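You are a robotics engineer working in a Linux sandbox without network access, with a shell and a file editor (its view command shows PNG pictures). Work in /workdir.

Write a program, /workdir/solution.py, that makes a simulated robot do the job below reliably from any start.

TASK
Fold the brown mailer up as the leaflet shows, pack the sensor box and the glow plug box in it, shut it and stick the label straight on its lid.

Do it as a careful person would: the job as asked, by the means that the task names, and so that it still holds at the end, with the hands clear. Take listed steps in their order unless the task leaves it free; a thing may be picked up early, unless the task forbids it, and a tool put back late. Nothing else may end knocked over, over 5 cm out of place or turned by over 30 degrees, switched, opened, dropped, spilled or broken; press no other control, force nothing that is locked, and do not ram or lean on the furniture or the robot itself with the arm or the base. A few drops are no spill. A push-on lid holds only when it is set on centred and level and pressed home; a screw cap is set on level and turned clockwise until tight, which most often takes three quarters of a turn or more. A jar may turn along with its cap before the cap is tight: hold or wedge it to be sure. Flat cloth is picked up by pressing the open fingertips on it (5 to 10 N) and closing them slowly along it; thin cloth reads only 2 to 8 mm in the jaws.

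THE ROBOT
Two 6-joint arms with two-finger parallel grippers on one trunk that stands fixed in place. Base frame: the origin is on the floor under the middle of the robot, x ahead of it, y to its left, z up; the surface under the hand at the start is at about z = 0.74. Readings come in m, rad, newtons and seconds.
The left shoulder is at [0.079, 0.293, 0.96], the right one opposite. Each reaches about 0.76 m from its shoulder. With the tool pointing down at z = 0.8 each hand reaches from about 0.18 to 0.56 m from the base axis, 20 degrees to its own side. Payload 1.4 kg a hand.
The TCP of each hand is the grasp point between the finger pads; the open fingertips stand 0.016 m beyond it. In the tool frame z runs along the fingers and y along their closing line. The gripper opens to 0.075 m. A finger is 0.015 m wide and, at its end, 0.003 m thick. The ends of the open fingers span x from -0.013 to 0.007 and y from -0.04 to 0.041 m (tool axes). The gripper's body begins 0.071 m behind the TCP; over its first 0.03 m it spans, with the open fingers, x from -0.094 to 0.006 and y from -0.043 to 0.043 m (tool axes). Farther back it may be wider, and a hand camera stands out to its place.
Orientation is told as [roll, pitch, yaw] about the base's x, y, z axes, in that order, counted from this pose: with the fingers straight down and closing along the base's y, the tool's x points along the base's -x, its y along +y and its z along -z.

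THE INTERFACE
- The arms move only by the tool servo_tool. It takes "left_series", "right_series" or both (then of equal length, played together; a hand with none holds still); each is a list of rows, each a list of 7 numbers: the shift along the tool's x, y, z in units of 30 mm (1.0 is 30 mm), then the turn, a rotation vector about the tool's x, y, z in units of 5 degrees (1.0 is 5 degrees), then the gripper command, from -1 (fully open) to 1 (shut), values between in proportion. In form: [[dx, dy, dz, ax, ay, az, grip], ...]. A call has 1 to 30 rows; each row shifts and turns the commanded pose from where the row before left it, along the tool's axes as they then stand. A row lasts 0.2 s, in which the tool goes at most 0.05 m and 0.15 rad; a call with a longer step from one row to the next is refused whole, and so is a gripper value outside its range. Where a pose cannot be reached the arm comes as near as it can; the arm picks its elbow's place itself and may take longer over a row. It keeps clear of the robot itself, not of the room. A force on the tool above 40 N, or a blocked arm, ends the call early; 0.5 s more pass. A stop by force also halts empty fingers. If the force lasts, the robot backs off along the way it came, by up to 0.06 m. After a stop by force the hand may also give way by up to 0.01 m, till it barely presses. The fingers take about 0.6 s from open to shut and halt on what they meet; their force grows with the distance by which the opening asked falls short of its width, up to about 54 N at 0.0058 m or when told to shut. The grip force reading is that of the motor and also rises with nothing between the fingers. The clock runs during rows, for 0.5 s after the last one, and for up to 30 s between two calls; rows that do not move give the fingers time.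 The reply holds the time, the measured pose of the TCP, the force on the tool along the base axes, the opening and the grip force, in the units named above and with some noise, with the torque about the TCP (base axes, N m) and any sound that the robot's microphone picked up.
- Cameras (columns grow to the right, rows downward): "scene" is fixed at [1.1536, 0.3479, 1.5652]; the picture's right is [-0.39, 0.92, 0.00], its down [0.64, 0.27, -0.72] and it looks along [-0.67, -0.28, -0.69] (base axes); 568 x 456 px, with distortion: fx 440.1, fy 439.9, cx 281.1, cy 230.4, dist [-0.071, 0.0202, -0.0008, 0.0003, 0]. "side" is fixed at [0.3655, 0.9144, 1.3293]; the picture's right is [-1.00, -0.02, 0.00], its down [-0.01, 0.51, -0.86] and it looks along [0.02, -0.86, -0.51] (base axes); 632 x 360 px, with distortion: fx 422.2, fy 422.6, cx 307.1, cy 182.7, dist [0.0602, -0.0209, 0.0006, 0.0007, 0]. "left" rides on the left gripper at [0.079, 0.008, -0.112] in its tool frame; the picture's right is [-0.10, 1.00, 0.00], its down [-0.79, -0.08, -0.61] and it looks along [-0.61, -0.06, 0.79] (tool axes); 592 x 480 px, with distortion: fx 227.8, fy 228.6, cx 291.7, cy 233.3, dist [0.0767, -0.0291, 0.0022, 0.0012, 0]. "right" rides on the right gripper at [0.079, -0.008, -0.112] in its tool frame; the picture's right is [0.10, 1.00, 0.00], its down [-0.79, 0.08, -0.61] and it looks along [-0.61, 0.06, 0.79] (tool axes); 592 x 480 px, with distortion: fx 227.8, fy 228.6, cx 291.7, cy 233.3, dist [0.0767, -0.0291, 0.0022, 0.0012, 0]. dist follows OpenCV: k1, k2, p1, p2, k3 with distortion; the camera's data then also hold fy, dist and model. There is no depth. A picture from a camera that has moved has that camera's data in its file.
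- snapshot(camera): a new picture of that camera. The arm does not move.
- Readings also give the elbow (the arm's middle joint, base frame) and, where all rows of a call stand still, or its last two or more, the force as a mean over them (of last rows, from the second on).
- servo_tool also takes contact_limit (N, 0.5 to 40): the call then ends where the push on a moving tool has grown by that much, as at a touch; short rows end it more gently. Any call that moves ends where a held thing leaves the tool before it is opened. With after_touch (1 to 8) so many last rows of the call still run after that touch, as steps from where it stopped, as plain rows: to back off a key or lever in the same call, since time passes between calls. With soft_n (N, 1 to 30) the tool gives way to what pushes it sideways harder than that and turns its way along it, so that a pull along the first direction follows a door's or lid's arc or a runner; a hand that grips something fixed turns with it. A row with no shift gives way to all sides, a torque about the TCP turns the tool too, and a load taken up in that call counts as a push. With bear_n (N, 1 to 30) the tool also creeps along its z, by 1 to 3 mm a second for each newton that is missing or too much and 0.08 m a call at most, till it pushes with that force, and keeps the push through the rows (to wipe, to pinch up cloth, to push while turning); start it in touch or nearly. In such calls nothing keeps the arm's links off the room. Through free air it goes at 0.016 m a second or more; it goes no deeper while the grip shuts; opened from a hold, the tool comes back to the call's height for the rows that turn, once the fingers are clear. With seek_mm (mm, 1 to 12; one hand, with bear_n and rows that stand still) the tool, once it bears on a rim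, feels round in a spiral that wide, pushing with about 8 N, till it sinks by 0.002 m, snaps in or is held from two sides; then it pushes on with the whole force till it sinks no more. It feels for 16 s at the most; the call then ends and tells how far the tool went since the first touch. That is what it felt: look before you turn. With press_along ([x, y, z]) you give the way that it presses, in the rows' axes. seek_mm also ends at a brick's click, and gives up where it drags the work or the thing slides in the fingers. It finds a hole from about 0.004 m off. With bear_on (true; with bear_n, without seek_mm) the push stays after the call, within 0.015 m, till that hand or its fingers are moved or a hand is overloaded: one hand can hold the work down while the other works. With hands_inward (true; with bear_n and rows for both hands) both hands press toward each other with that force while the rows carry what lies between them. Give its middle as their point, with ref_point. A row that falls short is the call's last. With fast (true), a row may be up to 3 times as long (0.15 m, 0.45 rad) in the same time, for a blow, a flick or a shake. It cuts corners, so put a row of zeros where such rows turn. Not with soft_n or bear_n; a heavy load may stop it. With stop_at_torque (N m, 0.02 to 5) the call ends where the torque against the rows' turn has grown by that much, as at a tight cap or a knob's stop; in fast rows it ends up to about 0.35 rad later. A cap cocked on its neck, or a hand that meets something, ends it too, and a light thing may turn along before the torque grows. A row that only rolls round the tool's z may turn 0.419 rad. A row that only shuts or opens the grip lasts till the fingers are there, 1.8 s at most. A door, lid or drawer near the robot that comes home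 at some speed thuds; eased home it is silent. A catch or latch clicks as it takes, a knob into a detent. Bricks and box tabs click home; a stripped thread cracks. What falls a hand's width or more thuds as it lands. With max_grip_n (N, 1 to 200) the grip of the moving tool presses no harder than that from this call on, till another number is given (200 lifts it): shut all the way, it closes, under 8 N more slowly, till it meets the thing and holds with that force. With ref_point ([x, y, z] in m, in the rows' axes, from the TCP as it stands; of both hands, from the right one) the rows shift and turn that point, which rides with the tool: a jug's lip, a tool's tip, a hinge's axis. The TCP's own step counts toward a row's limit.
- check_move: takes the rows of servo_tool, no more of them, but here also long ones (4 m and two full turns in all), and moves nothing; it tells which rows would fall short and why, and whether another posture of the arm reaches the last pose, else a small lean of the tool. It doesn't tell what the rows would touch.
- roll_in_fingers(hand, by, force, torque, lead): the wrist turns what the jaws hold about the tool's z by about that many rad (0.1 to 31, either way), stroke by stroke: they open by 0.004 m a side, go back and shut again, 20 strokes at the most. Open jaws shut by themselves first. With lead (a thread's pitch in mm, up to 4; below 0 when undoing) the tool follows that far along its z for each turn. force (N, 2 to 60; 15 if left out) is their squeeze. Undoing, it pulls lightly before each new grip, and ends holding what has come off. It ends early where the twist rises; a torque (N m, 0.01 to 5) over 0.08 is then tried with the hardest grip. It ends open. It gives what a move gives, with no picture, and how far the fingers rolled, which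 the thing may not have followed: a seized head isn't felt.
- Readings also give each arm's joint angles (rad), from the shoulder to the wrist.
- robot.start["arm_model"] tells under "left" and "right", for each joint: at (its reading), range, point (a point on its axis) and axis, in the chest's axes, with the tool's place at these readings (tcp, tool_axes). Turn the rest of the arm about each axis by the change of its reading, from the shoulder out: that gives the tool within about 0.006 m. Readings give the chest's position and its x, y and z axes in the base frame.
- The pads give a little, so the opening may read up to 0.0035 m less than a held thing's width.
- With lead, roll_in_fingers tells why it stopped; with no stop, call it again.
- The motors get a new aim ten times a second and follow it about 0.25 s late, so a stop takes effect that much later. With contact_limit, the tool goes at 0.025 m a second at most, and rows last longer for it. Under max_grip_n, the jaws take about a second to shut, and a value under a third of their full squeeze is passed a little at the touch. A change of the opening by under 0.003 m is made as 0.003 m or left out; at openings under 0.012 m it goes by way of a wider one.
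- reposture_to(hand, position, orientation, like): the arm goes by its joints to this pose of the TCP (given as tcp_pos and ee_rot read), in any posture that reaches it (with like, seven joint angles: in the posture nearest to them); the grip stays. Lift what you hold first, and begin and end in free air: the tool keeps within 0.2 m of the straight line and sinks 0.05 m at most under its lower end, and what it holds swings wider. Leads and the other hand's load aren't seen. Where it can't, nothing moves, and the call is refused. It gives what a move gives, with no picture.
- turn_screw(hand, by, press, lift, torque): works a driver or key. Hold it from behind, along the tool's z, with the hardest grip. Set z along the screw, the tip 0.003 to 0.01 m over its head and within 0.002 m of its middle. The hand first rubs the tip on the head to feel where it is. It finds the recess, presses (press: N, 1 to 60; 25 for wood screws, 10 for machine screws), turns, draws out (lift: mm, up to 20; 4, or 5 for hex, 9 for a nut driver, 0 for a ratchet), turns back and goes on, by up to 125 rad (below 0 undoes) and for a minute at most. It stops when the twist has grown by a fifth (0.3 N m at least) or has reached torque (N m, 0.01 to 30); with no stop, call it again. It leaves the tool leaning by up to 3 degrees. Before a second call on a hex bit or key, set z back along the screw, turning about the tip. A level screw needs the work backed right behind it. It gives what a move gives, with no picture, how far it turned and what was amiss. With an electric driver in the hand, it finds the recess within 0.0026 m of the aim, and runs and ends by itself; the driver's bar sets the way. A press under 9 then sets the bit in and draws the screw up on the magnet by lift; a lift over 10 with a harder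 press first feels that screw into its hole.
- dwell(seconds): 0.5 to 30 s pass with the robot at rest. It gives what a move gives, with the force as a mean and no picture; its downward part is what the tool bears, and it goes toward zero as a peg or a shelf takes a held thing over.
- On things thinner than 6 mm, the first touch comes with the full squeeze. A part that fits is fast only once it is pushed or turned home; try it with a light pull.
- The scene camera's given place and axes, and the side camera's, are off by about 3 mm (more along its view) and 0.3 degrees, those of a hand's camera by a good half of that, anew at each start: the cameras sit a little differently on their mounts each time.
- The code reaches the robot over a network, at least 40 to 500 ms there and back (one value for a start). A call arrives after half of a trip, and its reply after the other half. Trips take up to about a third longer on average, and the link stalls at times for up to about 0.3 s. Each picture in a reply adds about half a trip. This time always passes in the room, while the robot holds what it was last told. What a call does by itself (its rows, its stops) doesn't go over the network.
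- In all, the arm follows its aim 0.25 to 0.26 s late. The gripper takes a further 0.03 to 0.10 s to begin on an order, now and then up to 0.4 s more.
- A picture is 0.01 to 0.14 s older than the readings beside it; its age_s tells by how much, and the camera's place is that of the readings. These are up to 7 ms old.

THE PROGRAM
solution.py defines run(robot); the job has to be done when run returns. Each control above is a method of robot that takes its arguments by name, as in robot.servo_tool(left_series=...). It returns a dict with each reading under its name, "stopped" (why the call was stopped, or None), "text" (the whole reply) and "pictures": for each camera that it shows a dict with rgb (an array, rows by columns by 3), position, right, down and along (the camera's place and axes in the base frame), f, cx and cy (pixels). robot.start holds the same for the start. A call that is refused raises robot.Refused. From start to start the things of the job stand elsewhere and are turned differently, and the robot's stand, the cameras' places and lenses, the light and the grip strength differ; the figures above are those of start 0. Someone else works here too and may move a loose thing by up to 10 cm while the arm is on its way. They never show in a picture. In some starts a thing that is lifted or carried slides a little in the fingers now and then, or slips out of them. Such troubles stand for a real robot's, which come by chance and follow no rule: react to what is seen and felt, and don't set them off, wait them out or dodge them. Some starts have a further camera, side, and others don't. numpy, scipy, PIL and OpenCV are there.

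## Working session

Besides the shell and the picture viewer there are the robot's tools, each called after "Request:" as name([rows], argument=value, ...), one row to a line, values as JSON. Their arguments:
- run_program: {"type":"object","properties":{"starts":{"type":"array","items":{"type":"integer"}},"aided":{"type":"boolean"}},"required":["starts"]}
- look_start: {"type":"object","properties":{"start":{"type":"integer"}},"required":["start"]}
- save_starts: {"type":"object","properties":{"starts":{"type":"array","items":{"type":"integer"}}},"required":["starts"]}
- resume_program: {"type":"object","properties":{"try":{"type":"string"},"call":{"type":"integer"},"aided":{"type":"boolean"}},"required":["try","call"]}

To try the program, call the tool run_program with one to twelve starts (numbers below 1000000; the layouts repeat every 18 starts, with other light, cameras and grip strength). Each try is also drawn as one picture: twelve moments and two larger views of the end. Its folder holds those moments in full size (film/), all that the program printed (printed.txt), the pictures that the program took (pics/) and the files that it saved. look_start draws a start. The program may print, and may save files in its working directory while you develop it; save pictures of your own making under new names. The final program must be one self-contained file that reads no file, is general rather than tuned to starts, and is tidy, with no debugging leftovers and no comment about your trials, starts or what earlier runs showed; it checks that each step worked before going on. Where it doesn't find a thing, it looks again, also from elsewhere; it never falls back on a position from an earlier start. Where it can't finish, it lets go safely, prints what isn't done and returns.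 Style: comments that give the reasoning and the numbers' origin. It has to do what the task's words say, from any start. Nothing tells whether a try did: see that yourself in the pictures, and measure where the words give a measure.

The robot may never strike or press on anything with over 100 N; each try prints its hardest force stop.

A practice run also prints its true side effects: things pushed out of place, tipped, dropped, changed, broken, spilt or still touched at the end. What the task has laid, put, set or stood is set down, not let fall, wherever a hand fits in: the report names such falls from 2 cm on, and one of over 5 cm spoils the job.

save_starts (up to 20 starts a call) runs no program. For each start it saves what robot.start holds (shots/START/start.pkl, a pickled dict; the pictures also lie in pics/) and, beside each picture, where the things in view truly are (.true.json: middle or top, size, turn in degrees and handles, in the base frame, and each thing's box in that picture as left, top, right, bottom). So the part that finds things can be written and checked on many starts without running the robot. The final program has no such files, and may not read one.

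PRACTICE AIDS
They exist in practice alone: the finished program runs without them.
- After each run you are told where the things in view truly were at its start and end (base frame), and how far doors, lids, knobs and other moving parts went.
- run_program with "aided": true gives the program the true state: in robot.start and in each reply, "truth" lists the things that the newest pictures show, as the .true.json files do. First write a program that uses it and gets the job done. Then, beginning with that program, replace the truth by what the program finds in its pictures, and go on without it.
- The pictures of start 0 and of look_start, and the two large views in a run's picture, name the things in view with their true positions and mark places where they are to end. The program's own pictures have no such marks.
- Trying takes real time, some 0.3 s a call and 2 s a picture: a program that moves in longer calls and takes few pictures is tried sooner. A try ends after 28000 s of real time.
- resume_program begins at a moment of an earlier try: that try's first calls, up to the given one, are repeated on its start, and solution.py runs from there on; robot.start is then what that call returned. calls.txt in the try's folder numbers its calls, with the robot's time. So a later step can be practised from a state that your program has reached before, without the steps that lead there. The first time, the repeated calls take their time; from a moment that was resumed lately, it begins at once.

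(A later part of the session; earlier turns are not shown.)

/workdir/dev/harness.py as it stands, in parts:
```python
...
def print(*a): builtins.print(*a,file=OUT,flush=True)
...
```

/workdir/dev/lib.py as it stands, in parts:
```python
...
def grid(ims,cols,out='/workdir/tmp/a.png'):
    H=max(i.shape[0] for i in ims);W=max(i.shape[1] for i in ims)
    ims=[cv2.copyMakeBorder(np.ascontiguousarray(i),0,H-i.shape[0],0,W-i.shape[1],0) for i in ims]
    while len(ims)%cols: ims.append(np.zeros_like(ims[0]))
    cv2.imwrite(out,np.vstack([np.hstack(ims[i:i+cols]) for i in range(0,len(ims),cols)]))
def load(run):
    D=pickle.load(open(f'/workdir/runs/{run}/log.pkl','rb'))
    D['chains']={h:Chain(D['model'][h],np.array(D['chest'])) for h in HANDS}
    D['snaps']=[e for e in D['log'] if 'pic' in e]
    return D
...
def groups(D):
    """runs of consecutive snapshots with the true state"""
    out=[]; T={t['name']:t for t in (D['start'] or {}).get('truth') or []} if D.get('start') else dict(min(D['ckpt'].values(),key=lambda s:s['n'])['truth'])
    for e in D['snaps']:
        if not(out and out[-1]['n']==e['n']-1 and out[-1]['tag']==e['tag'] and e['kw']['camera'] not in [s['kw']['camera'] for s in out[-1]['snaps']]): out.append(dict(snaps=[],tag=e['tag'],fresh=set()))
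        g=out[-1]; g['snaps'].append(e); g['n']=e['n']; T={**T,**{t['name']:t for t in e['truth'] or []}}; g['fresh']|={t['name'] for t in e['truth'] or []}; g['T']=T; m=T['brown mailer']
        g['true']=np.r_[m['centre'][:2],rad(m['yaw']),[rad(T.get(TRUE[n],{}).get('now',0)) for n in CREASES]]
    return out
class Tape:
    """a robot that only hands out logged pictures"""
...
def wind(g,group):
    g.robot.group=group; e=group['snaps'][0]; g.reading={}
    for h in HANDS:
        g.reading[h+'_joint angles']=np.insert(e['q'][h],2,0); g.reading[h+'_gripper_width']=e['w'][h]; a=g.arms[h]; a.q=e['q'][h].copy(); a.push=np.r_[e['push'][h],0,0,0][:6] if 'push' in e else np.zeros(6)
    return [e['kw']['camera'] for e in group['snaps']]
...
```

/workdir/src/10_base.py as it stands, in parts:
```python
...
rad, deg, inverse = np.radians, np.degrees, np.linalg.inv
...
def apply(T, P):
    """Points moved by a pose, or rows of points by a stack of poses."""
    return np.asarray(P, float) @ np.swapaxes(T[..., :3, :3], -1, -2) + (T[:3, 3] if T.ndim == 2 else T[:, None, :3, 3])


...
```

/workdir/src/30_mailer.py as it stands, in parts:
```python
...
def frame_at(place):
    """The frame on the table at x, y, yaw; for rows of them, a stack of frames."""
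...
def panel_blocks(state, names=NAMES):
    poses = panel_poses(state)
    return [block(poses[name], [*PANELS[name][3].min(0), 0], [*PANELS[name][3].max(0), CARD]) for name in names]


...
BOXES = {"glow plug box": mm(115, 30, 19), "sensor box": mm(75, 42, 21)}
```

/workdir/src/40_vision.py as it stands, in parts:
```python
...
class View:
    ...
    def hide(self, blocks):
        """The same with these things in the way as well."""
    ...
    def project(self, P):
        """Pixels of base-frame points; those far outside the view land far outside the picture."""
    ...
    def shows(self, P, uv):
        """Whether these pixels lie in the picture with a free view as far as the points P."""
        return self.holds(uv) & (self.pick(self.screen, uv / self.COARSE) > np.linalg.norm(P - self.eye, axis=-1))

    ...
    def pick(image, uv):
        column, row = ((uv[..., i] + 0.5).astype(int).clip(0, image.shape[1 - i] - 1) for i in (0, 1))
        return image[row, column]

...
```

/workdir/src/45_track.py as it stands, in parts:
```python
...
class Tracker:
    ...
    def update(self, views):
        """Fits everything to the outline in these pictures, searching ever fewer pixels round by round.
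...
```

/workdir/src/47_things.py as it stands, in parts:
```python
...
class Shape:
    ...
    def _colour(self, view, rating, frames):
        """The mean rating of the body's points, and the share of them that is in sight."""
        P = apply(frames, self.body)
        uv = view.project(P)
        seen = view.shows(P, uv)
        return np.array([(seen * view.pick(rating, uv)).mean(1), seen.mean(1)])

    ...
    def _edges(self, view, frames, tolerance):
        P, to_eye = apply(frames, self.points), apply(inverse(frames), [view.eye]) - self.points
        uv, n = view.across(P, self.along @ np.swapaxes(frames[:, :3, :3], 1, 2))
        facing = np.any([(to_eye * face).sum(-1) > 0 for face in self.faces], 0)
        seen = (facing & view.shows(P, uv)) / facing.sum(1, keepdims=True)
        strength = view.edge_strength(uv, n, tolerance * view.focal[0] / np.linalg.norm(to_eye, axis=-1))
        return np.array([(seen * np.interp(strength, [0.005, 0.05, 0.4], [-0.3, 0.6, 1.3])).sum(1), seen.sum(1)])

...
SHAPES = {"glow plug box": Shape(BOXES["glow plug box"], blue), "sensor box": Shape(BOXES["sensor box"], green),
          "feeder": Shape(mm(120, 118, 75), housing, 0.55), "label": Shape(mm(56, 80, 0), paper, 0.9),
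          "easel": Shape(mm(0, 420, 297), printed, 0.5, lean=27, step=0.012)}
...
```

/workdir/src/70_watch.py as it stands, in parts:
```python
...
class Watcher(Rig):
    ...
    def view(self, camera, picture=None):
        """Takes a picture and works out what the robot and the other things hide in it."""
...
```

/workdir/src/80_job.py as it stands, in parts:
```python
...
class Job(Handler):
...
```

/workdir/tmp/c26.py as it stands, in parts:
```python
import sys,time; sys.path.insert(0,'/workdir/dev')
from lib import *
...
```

View /workdir/tmp/a.png

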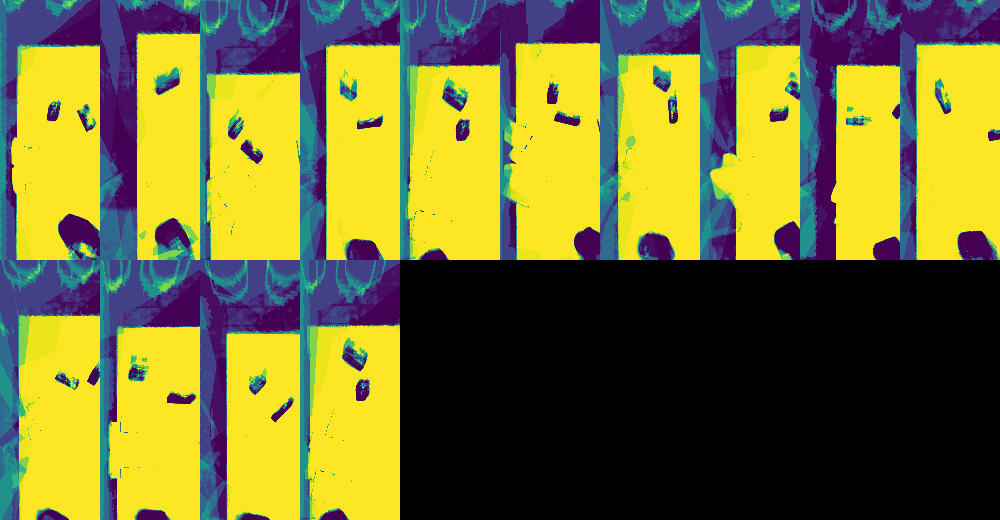

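```bash
cd /workdir && export OMP_NUM_THREADS=1 && cat > tmp/c27.py <<'E'
import sys,time; sys.path.insert(0,'/workdir/dev')
from lib import *
# colour samples of the boxes and the table, at the truth
out=[]
for run in sys.argv[2:]:
    D=load(run); g=Job(Tape(D)); tr=g.tracker
    for G in groups(D)[::2]:
        ck=max((s for s in D['ckpt'].values() if s['n']<max(G['n'],50)),key=lambda s:s['n']); g.__dict__.update(ck['extra']); g.things={k:v for k,v in g.things.items() if k not in BOXES}
        e=G['snaps'][0]; tr.x,tr.cov=e['x'].copy(),e['cov'].copy()
        if G['n']<30: continue
        for c in wind(g,G):
            if c in('scene','side') and np.random.rand()<0.7: continue
            v=g.view(c); v.hide(panel_blocks(G['true'])+list(g.things.values()))
            for name in BOXES:
                t=G['T'].get(name)
                if not t or t['centre'][2]>0.757 or name not in G['fresh']: continue
                S=SHAPES[name]; F=(frame_at([*t['centre'][:2],rad(t['yaw'])])@S.seat)[None]; P=apply(F,S.body)[0]; uv=v.project(P)
                if v.shows(P,uv).mean()<0.8: continue
                Q=apply(F,S.body*[1,1,0]+[0,0.06,-0.01])[0]; u2=v.project(Q)
                c0=uv.mean(0).astype(int); r=int(np.abs(uv-c0).max()*1.6)+4
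                crop=cv2.resize(cv2.getRectSubPix(v.rgb[:,:,::-1].copy(),(2*r,2*r),tuple(c0.astype(float))),(90,90))
                out.append(dict(run=run,n=G['n'],cam=c,name=name,inside=np.linalg.norm(t['centre'][:2]-G['true'][:2])<0.06,col=S._colour(v,S.rating(v),F)[0,0],edge=S._edges(v,F,0.003)[:,0],px=np.array([v.pick(i,uv) for i in(v.light,v.warmth,v.green,v.card)]),bg=np.array([v.pick(i,u2) for i in(v.light,v.warmth,v.green,v.card)]),crop=crop))
pickle.dump(out,open(sys.argv[1],'wb'))
E
(python3 tmp/c27.py tmp/s1.pkl $(ls runs | grep -E "^06[56]") 069_start101 & python3 tmp/c27.py tmp/s2.pkl $(ls runs | grep -E "^069" | tail -7); wait); cat > tmp/c28.py <<'E'
import sys; sys.path.insert(0,'/workdir/dev')
from lib import *
from types import SimpleNamespace as NS
S=pickle.load(open('/workdir/tmp/s1.pkl','rb'))+pickle.load(open('/workdir/tmp/s2.pkl','rb')); ims=[]
for name in BOXES:
    A=[s for s in S if s['name']==name]
    for s in A: s['col'],s['b']=(SHAPES[name].rating(NS(**dict(zip(('light','warmth','green','card'),s[k])))).mean() for k in('px','bg'))
    o=[SHAPES[name].rating(NS(**dict(zip(('light','warmth','green','card'),s['px'])))).mean() for s in S if s['name']!=name]
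    A.sort(key=lambda s:s['col']); print(name,len(A),'col pct',np.percentile([s['col'] for s in A],[0,1,3,10,30,50,90]),'bg',np.percentile([s['b'] for s in A if not s['inside']],[10,50,90,97]),'other',np.percentile(o,[50,90,99,100]))
    seen=set(); k=0
    for s in A:
        key=(s['run'],s['cam'],s['inside'])
        if key in seen or k>=24: continue
        seen.add(key); k+=1; im=s['crop'].copy(); im=cv2.resize(im,(130,130)); cv2.putText(im,'%.2f'%s['col'],(2,12),0,0.45,(0,0,255)); ims.append(im)
        if k<=12: print('  ',s['run'],s['n'],s['cam'],s['inside'],'%.2f'%s['col'],s['edge'],np.median(s['px'],1)[:3],np.median(s['bg'],1)[:3])
grid(ims,12)
E
python3 tmp/c28.py
```

```text
glow plug box 216 col pct [-0.33 -0.33 -0.32 -0.19  0.26  0.42  0.74] bg [-0.4  -0.4  -0.16  0.  ] other [-0.19 -0.05  0.    0.  ]
   069_start107 709 scene False -0.33 [0.53 0.77] [-0.   -0.09  0.03] [-0.03 -0.    0.01]
   069_start101 463 scene False -0.32 [0.65 1.  ] [ 0.21 -0.16 -0.02] [-0.06  0.01 -0.01]
   069_start103 733 right False -0.31 [0.49 0.65] [-0.42 -0.05 -0.03] [-0.66  0.04 -0.02]
   069_start107 255 left False -0.27 [0.37 1.  ] [-0.23 -0.15  0.05] [0.01 0.   0.01]
   069_start101 670 scene True -0.24 [0.42 0.4 ] [-0.52 -0.16 -0.04] [-1.    0.45 -0.04]
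   069_start106 567 left False -0.21 [0.58 1.  ] [ 0.05 -0.16 -0.  ] [-0.01  0.   -0.  ]
   069_start116 719 right True -0.21 [0.46 0.54] [ 0.   -0.09  0.01] [-1.74 -0.12  0.42]
   065_start42 786 left True -0.19 [0.35 0.33] [-0.32 -0.21 -0.03] [-0.51  0.07  0.01]
   069_start105 745 left True -0.14 [0.74 0.73] [ 0.15 -0.26 -0.03] [-1.52 -0.02  0.31]
   069_start102 260 left False -0.13 [0.53 1.  ] [ 0.04 -0.25 -0.02] [-0.5   0.08  0.01]
   069_start101 852 left True -0.09 [0.37 0.63] [-0.09 -0.2  -0.07] [-1.56  0.01  0.03]
   069_start103 1232 left True -0.04 [0.2 0.3] [-0.43 -0.29 -0.03] [-1.54 -0.06  0.47]
sensor box 259 col pct [-0.17 -0.13  0.2   0.38  0.62  0.68  0.92] bg [-0.4  -0.4  -0.14  0.06] other [-0.23 -0.07  0.29  0.37]
   069_start103 461 left False -0.17 [0.7 1. ] [ 0.22 -0.1   0.1 ] [-0.4   0.08  0.01]
   065_start42 482 left False -0.15 [0.8 1. ] [-0.02 -0.09  0.09] [-0.02  0.    0.  ]
   069_start102 665 scene True -0.03 [0.7  0.71] [-0.55 -0.06  0.1 ] [-1.01 -0.09 -0.01]
   065_start104 746 right True 0.16 [0.46 0.57] [-0.66 -0.09  0.13] [-1.9   0.56 -0.02]
   069_start116 654 right True 0.16 [0.79 0.84] [-0.33 -0.08  0.16] [-1.05  0.38 -0.03]
   065_start42 729 right True 0.21 [0.41 0.49] [-0.66 -0.07  0.13] [-0.92 -0.04 -0.03]
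   069_start110 790 left True 0.26 [0.22 0.51] [-2.17  0.23  0.18] [-1.51  0.45 -0.03]
   069_start102 223 scene False 0.27 [0.65 1.  ] [-0.26 -0.13  0.14] [ 0.09 -0.    0.01]
   069_start101 958 left True 0.27 [0.04 0.44] [-2.64  0.09  0.18] [-1.2   0.45 -0.07]
   069_start102 818 left True 0.27 [0.03 0.4 ] [-2.19  0.17  0.09] [-1.46  0.46 -0.03]
   066_start100 674 left False 0.29 [0.53 0.9 ] [-0.64 -0.14  0.19] [-0.52  0.06 -0.02]
   069_start101 670 scene False 0.37 [0.37 1.  ] [-0.25 -0.14  0.24] [ 0.02 -0.   -0.01]
```

View /workdir/tmp/a.png

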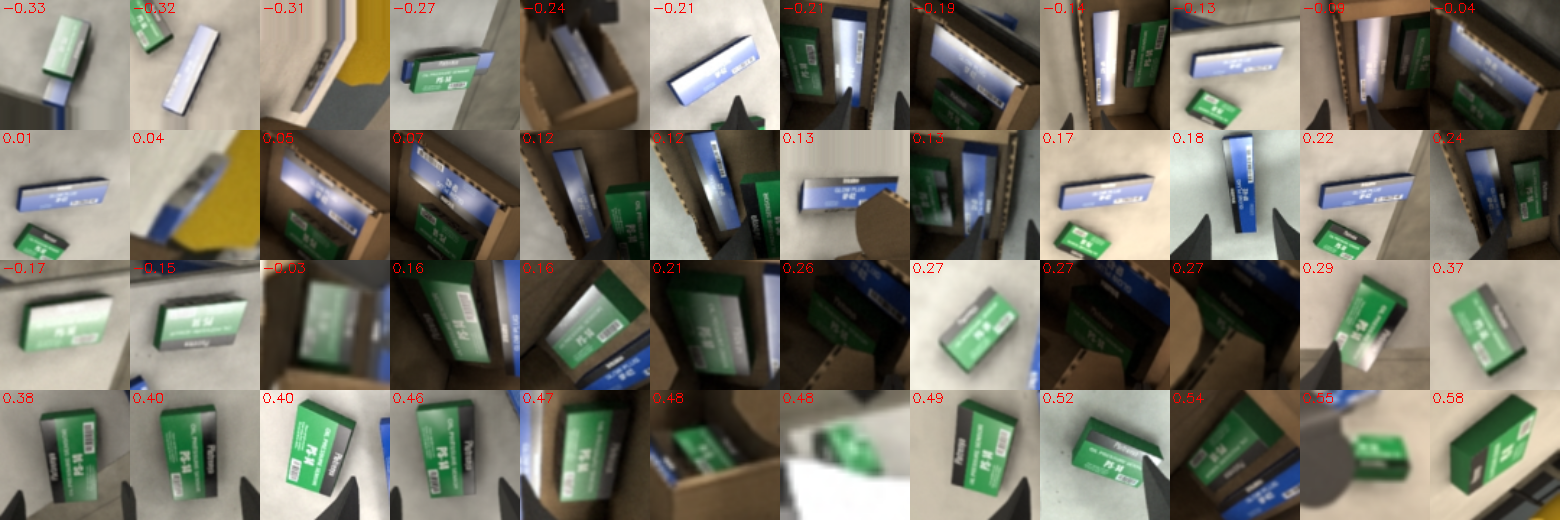

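```bash
cd /workdir && cat dev/harness.py | cut -c1-220; cat dev/x10.py | cut -c1-220; cat dev/build.py | cut -c1-200
```

```text
# ================= DEV HARNESS =================
import pickle, base64, traceback, zlib
np.set_printoptions(precision=1,suppress=True,linewidth=200)
class Spy:
    def __init__(s,robot):
        s.r=robot; s.start=robot.start; s.n=0; s.log=[]; s.truth={}; s.seen={}; s.last=robot.start; s.rig=None; s.tag=''
        s.note(robot.start)
    def note(s,r):
        for t in r.get('truth') or []: s.truth[t['name']]=t; s.seen[t['name']]=s.n
    def __getattr__(s,name):
        f=getattr(s.r,name)
        if name=='Refused': return f
        def call(**kw):
            s.n+=1
            r=f(**kw)
            e=dict(n=s.n,name=name,kw=kw,tag=s.tag,r={k:v for k,v in r.items() if k not in('pictures','text','truth')})
            if name=='snapshot':
                c=kw['camera']; p=dict(r['pictures'][c]); p['rgb']=cv2.imencode('.png',np.asarray(p['rgb']))[1].tobytes(); e['pic']=p; e['truth']=r.get('truth'); s.note(r)
                e['q']={h:np.array(s.last[h+'_joint angles'])[JOINTS] for h in HANDS}; e['w']={h:s.last[h+'_gripper_width'] for h in HANDS}
            elif 'time_s' in r:
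                s.last=r
                x=[f'{k}: {v}' for k,v in r.items() if k not in s.start and 'allow' not in k and 'mean force' not in k and 'stops so far' not in k and not k.startswith('stopped in') and k not in('truth','pictures','text'
                if r['stopped'] or x: print(f'   [{s.n}] !!',r['stopped'] or '',*x)
                if STRICT and (r['stopped'] and 'force' in r['stopped'] or any('out of reach' in k for k in r)): s.log.append(e); raise RuntimeError('short')
            if s.rig is not None:
                e['x']=s.rig.tracker.x.copy(); e['qd']={h:s.rig.arms[h].q.copy() for h in HANDS}; e['lead']={h:s.rig.arms[h].lead.copy() for h in HANDS}; e['push']={h:s.rig.arms[h].push.copy() for h in HANDS}
                if name=='snapshot': e['cov']=s.rig.tracker.cov.astype('f8').copy()
            s.log.append(e)
            return r
        return call
SPY=None; CKPT={}; STRICT=False
import builtins
OUT=open('full.txt','w')
def print(*a): builtins.print(*a,file=OUT,flush=True)
def shout(*a): print(*a); builtins.print(*a)
def say(*a): print(f'[{SPY.n} t={SPY.last["time_s"]:.0f}]',*a)
def dump_state(g):
    d={k:v for k,v in g.__dict__.items() if k not in('robot','chains','arms','tracker','reading','fixed_cameras','film','show','taken_at') and not callable(v)}
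    return dict(n=SPY.n,x=g.tracker.x.copy(),cov=g.tracker.cov.copy(),locked=set(g.tracker.locked),arms={h:{k:(v.copy() if hasattr(v,'copy') else v) for k,v in a.__dict__.items() if k!='chain'} for h,a in g.arms.items()}
                model=SPY.model,chest=SPY.chest,cams=g.fixed_cameras,extra=pickle.loads(pickle.dumps(d)),reading={k:v for k,v in SPY.last.items() if k not in('pictures','truth')},truth=dict(SPY.truth))
def ckpt(g,name,quiet=False):
    CKPT[name]=dump_state(g)
    if not quiet: print(f'== ckpt {name} call {SPY.n} t={SPY.last["time_s"]:.0f}')
TRUE={n:'brown mailer '+{'front':'front wall','back':'back wall','tuck':'tuck flap'}.get(n,n).replace('outer','outer wall').replace('inner','inner wall').replace('top','wall top').replace('wing','lid wing') for n in CREA
def short(n): return ''.join(w[0] for w in n.split()).upper() if ' ' in n else n
def true_state():
    m=SPY.truth['brown mailer']; return np.r_[m['centre'][:2],rad(m['yaw']),[rad(SPY.truth.get(TRUE[n],{}).get('now',0)) for n in CREASES]]
LAST=np.zeros(3+len(CREASES))
def text(x,diff=False):
    keep=np.abs(x-LAST)>0.05 if diff else np.abs(x)>0.035
    t=(f'({x[0]*1000:.0f},{x[1]*1000:.0f},{deg(x[2]):.0f}) ' if not diff or np.abs((x-LAST)[:3]*[1,1,0.1]).max()>0.003 else '')
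    if diff:
        LAST[3:][keep[3:]]=x[3:][keep[3:]]
        if t: LAST[:3]=x[:3]
    return t+' '.join(f'{short(n)}={deg(a):.0f}' for n,a,k in zip(CREASES,x[3:],keep[3:]) if k)
def true_text():
    m=SPY.truth.get('brown mailer')
    return text(true_state(),True)+(f" TILT {m['tilt']} z {m['centre'][2]}" if m['tilt'] else '') if m else ''
def peek(g,*cams,tag=''):
    old=SPY.tag; SPY.tag=tag or old
    for c in cams or ('scene',): SPY.snapshot(camera=c)
    SPY.tag=old; say(tag,'|',true_text())
def where(g,h,tag=''):
    M=inverse(g.tracker.frame); a=apply(M,g.tip(h)[:3,3])*1000; b=apply(M,g.goal(h)[:3,3])*1000
    say(tag,h,'at',a,'off',a-b,'F',M[:3,:3]@g.force(h),'w %.1f'%(g.width(h)*1000))
def run(robot):
    global SPY
    SPY=Spy(robot)
    st=min(pickle.loads(zlib.decompress(base64.b64decode(RESUME))),key=lambda s:abs(s['reading']['time_s']-robot.start['time_s'])+100*np.abs(np.subtract(s['reading']['left_tcp_pos'],robot.start['left_tcp_pos'])).sum()) i
    if st:
        SPY.start=dict(st['reading']); SPY.start.update(arm_model=st['model'],pictures={c:None for c in st['cams']}); SPY.start['chest position']=st['chest']; SPY.n=st['n']; SPY.last=SPY.start; SPY.truth=st['truth']
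    SPY.model=SPY.start['arm_model']; SPY.chest=SPY.start['chest position']
    g=make(SPY); SPY.rig=g
    if st:
        g.tracker.x=st['x']; g.tracker.cov=st['cov']; g.tracker.locked=st['locked']; g.__dict__.update(st['extra'])
        for h in HANDS: g.arms[h].__dict__.update(st['arms'][h])
    try: experiment(g)
    except Exception: shout(traceback.format_exc(limit=-3))
    ckpt(g,'end')
    pickle.dump(dict(log=SPY.log,ckpt=CKPT,model=SPY.model,chest=SPY.chest,start=None if st else robot.start),open('log.pkl','wb'))
class Aided(Job):
    """the real job, with the truth (if any) printed beside what it found"""
    film=()
    def wrong(s):
        if 'brown mailer' not in SPY.truth: return ''
        tr=s.tracker; x=true_state(); d=tr['mailer']-x; d[2]=wrap(d[2]); m=SPY.truth['brown mailer']
        t=' PLACE(%.0f,%.0f,%.1f)'%(d[0]*1e3,d[1]*1e3,deg(d[2])) if np.linalg.norm(d[:2])>0.007 or abs(d[2])>rad(1.8) else ''
        return t+''.join(f' !{short(c)}={tr.angle(c):.0f}({deg(a):.0f})' for c,a,b in zip(CREASES,x[3:],d[3:]) if abs(b)>rad(6) and c not in tr.locked and SPY.n-SPY.seen.get(TRUE[c],0)<5)+(f" TILT {m['tilt']}" if m['tilt
    def look(s):
        old=SPY.tag; SPY.tag='look'; v=super().look(); SPY.tag=old; say('look',*s.fits,text(s.tracker['mailer'],True),s.wrong()); s.fits=[]; return v
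    def glance(s,h):
        old=SPY.tag; SPY.tag='glance'; n=SPY.n; super().glance(h); SPY.tag=old
        if SPY.n>n+1 or 'PLACE' in s.wrong(): say('glance',h,SPY.n-n,text(s.tracker['mailer'],True),s.wrong())
    def peer(s,h,target,*a):
        ok=super().peer(h,target,*a); say('PEER',h,target*1000,ok); return ok
    def find_box(s,n,views=None):
        SPY.tag='box'; super().find_box(n,views); t=SPY.truth.get(n); F=s.tracker.frame@shifted(frame_at(s.packed[n]),-TABLE*Z) if n in s.packed else inverse(s.things[n][0]); p=s.packed.get(n,place_of(F))
        say(n[:4],'in'*(n in s.packed),'(%.0f,%.0f,%.0f)'%(*p[:2]*1e3,deg(p[2])),'err (%.0f,%.0f,%.0f)'%(*(F[:2,3]-t['centre'][:2])*1e3,wrap(deg(place_of(F)[2])-t['yaw'],180)) if t else '')
    def find_label(s,views=None):
        SPY.tag='label'; super().find_label(views); t=SPY.truth.get('label'); p=place_of(inverse(s.things['feeder'][0]))
        say('label (%.0f,%.0f,%.0f)'%(*p[:2]*1e3,deg(p[2])),'err (%.0f,%.0f,%.0f)'%(*(p[:2]-t['centre'][:2])*1e3,wrap(deg(p[2])-t['yaw'],360)) if t else '')
    def check_label(s): super().check_label(); shout('label on lid',None if s.label is None else s.label*[1e3,1e3,57.3])
    fits=[]
    show=None
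    def trace(s,label,az=None,el=None):
        if label.startswith(('==','to ')): return print(' ',label)
        if label.startswith(('look ','cal ')): s.fits=s.fits+[label.split(' ',1)[1].replace(' floor','')]; return
        if s.show is not None and not label.startswith(s.show): return
        M=s.tracker.frame[:3,:3].T; t=''
        for h in HANDS:
            if 0.01<np.abs(s.arms[h].push[:3]).max() and abs(s.arms[h].push[2]+HOLD_N)>0.01: t+=f" {h[0]} off{-M@s.behind(h)*1000} F{M@s.arms[h].push[:3]} "
        t+=' w%.1f/%.1f'%(s.width('left')*1000,s.width('right')*1000)
        if az is not None:
            old=SPY.tag; SPY.tag=label
            for c in s.film: SPY.snapshot(camera=c)
            SPY.tag=old; t+=' | '+true_text()
        say(label,t.replace('[ ','[').replace('  ',' '))
    def attempt(s,step,later): ckpt(s,str(SPY.n),True); super().attempt(step,later)
def make(robot):
    P=robot.start['pictures']
    if not RESUME and any(abs(P['scene']['position'][0]-x)<1e-4 for x in NOSIDE): P.pop('side',None); shout('NO SIDE')
    return (Aided if AIDED else Job)(robot)
AIDED=True
def experiment(g):
    stages=g.stages()
    try:
        if RESUME:
            while not g.pending(stages[:1]): del stages[0]
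        else: g.survey(); say('cal',*g.fits,text(g.tracker['mailer']),g.wrong(),'easel',place_of(inverse(g.things['easel'][0]))*[1e3,1e3,57.3]); g.fits=[]
        if STAGES: del stages[STAGES:]
        g.work(stages)
    except Failed as e: shout('FAILED',e,[s.what for s in g.pending(stages)][:1])
    g.withdraw(); g.park_both(); shout('finished',SPY.n,SPY.last['time_s'])
import sys,glob,pickle,base64,zlib,re,os
# build.py exp.py [run call]...   |  build.py final
src=''.join(open(f).read() for f in sorted(glob.glob('/workdir/src/*.py')))
def state(run,ck):
    D=pickle.load(open(f'/workdir/runs/{run}/log.pkl','rb'))
    if ck in D['ckpt']: return D['ckpt'][ck]
    G={}; exec(src,G); np=G['np']; n=int(ck); st=max((s for s in D['ckpt'].values() if s['n']<=n),key=lambda s:s['n'])
    for e in D['log']:
        if not st['n']<e['n']<=n: continue
        if e['name']=='snapshot': st['cov']=e['cov']; st['truth'].update({t['name']:t for t in e['truth'] or []})
        elif 'time_s' in e['r']: st['reading']=e['r']
        st['x']=e['x']
        for h,a in st['arms'].items():
            if h+'_series' in e['kw']: a['width']=(1-e['kw'][h+'_series'][-1][6])/2*0.075
            arm=G['Arm'](G['Chain'](D['model'][h],np.array(D['chest'])),e['qd'][h]); arm.push=e['push'][h]
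            a.update(q=e['qd'][h],lead=e['lead'][h],push=e['push'][h],aim=arm.chain.tip(arm.wound(arm.knot)+e['lead'][h]))
    st['n']=n; return st
if sys.argv[1]!='final':
    open('/workdir/solution.py','w').write('def run(robot): print("BUILD FAILED")\n')
    sts=[state(*p) for p in zip(sys.argv[2::2],sys.argv[3::2])]; print('resume',[s['n'] for s in sts])
    res=base64.b64encode(zlib.compress(pickle.dumps(sts))).decode() if sts else ''
    src+=open('/workdir/dev/harness.py').read()+open(sys.argv[1]).read()+f'\nNOSIDE={[float(pickle.load(open(f"/workdir/shots/{s}/start.pkl","rb"))["pictures"]["scene"]["position"][0]) for s in os.env
else:
    src=re.sub(r' *self\.trace\(.*\n','',src).replace('    def trace(self, *a, **k):\n        pass\n\n','')
compile(src,'solution.py','exec')
open('/workdir/solution.py','w').write(src)
```

```bash
cd /workdir && cat dev/flow.py | cut -c1-240; cat tmp/all.sh
```

```text
"""Whole flow with an ideal robot and ideal outcomes: tests reach, room and routes only."""
import sys; sys.path.insert(0,'/workdir/dev')
from reach import *
EASEL=pickle.load(open('/workdir/tmp/easel.pkl','rb')) if os.path.exists('/workdir/tmp/easel.pkl') else {}
class Ideal:
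    Refused=RuntimeError
    def __init__(s,st): s.start=pickle.load(open(f'/workdir/shots/{st}/start.pkl','rb')); s.n=0; s.t=0; s.hit={}
    def servo_tool(s,**k):
        g=s.g; r={'stopped':None,'heard':'click'*int(abs(g.arms['left'].push[2]+16)*abs(g.arms['right'].push[2]+16)<1e-6)}; s.n+=1; s.t+=k.get('seconds',0)+0.75+0.2*max([len(v) for n,v in k.items() if 'series' in n]+[0])
        for h,a in g.arms.items():
            r[h+'_joint angles']=list(np.insert(a.q+a.bend(),2,0)); r[h+'_gripper_width']=max(a.width,g.boxw if h=='left' else 0); r[h+'_finger_force']=0
            for n in('feeder','easel'):
                c=clearance(g.balls(h),[g.things[n]])
                if c<0.008 and 'label' not in g.now: b=g.balls(h); k=n,h,''.join(w[0] for w in g.now.split()),'>'.join(f.name for f in traceback.extract_stack()[4:-2]),int(np.argmin(clearance((b[0][:,None],b[1][:,None]),[g.things[n]])))-len
        return r
    dwell=servo_tool
class Dry(Job):
    boxw=0; now=''; verbose=False
    def look(s): pass
    def withdraw(s): raise KeyError()
    def glance(s,h): pass
    def push_tuck(s,lid,tuck,*j,limit): s.drive("right", s.placed([tuck_aim(lid, tuck, *j)]), limit=limit, tries=1); s.tracker.expect('tuck',tuck,1); return lid
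    def find_label(s): pass
    def find_box(s,n): pass
    def review(s):
        for n in BOXES:
            if n not in s.things and n not in s.packed: T=s.goal('left'); s.box(n,[*T[:2,3],0]); s.boxw=0
    def check_label(s):
        s.label=np.zeros(3); s.out+=' NOPEER-label'*(not s.peer("right", apply(s.tracker.frame, LABEL_SEAT[:3, 3]), range(90, 271, 30), (60, 78), 0.22))
    def box(s,n,p): s.things[n]=block(frame_at(p),BOXES[n]*[-.5,-.5,0],BOXES[n]*[.5,.5,1])
    def take(s,n): s.boxw=BOXES[n][1]; return super().take(n)
    def nudge(s,n): y=place_of(inverse(s.things[n][0]))[2]; super().nudge(n); s.box(n,[*s.goal('left')[:2,3]-[0.035,0],y]); s.out+=' draw%s'%(s.goal('left')[:2,3]*1000).round()
    def trace(s,l,*a):
        if l.startswith('=='): s.now=l[3:]
        if l.startswith('to '): s.out+=' |'+''.join(w[0] for w in s.now.split() if w!='the')+l[2:].replace('. ',' ').replace('.]','').replace('[','').replace('  ',' ').replace('room ','r').replace('r1.00','')
        if l.startswith('taken') and l[-2:]!=' 0': s.out+=' '+l
    def noisy(s,ok,k,c,a):
        if ok: g=s.mailer_gap(np.linspace(a,a+c,10)).min(); s.out+=' GAP%.0f'%(g*1000)*int(g<0.008); s.tracker.x[:3]+=s.rng.normal(size=3)*[k,k,k*8]
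        else: s.out+=' no'
        return ok
    def drag(s,c,detour=1): a=s.tracker.x[:3].copy(); return s.noisy(super().drag(c,detour),0.005,c,a)
    def carry(s,c): a=s.tracker.x[:3].copy(); return s.noisy(super().carry(c),0.003,c,a)
    def attempt(s,step,later):
        super().attempt(step,later); w=step.what; E=lambda **k:[s.tracker.expect(n.replace('_',' '),a,1) for n,a in k.items()]; side=w.split()[2]
        if 'lifting' in w: E(**{w[12:-12]:17})
        if 'packing' in w: s.packed[w[12:]]=[0,0,0]; s.boxw=0; s.out+=' NOPEER-box'*(not s.peer('left',s.tracker.frame[:3,3],range(90,271,30),(78,88),.3))
        if 'making' in w: s.packed['glow plug box']=[0,-0.03,0]
        if 'sticking' in w: s.out+=' '+str(s.label_way())
for st in map(int,sys.argv[1:]):
    r=Ideal(st); g=r.g=Dry(r); T=truth_of(st); P=lambda t:[*t['centre'][:2],rad(t['yaw'])]; g.tracker.x[:3]=P(T['brown mailer']); g.out=''; g.rng=np.random.default_rng(st); t0=time.time()
    for n in BOXES: g.box(n,P(T[n]))
    g.things['feeder']=feeder_of(st); g.things['easel']=EASEL.get(st) or block(frame_at([{8:0.62,9:0.66,11:0.68}.get(st,max(0.7,g.tracker.x[0]+0.3)),0,0])@pose(R=turn(Y*rad(36))),[0,-.21,0],[.01,.21,.33])
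    try: g.work(g.stages())
    except Exception as e: e=e.__context__ or e; g.out+=' FAIL '+g.now+': '+repr(e)+' '+' '.join(f'{f.name}:{f.lineno}' for f in traceback.extract_tb(e.__traceback__)[2:])
    print(st,'%d calls %.0fs cpu %.0f'%(r.n,r.t,time.time()-t0),r.hit or '',' '.join(g.out.replace('.5 ',' ').replace(']','').split()))
cd /workdir; (python3 dev/flow.py 0 1 2 3 4 5 6 7 8 > tmp/o1.txt 2>&1 & python3 dev/flow.py 9 10 11 12 13 14 15 16 17 > tmp/o2.txt 2>&1; wait); cat tmp/o1.txt tmp/o2.txt | cut -c1-500
```

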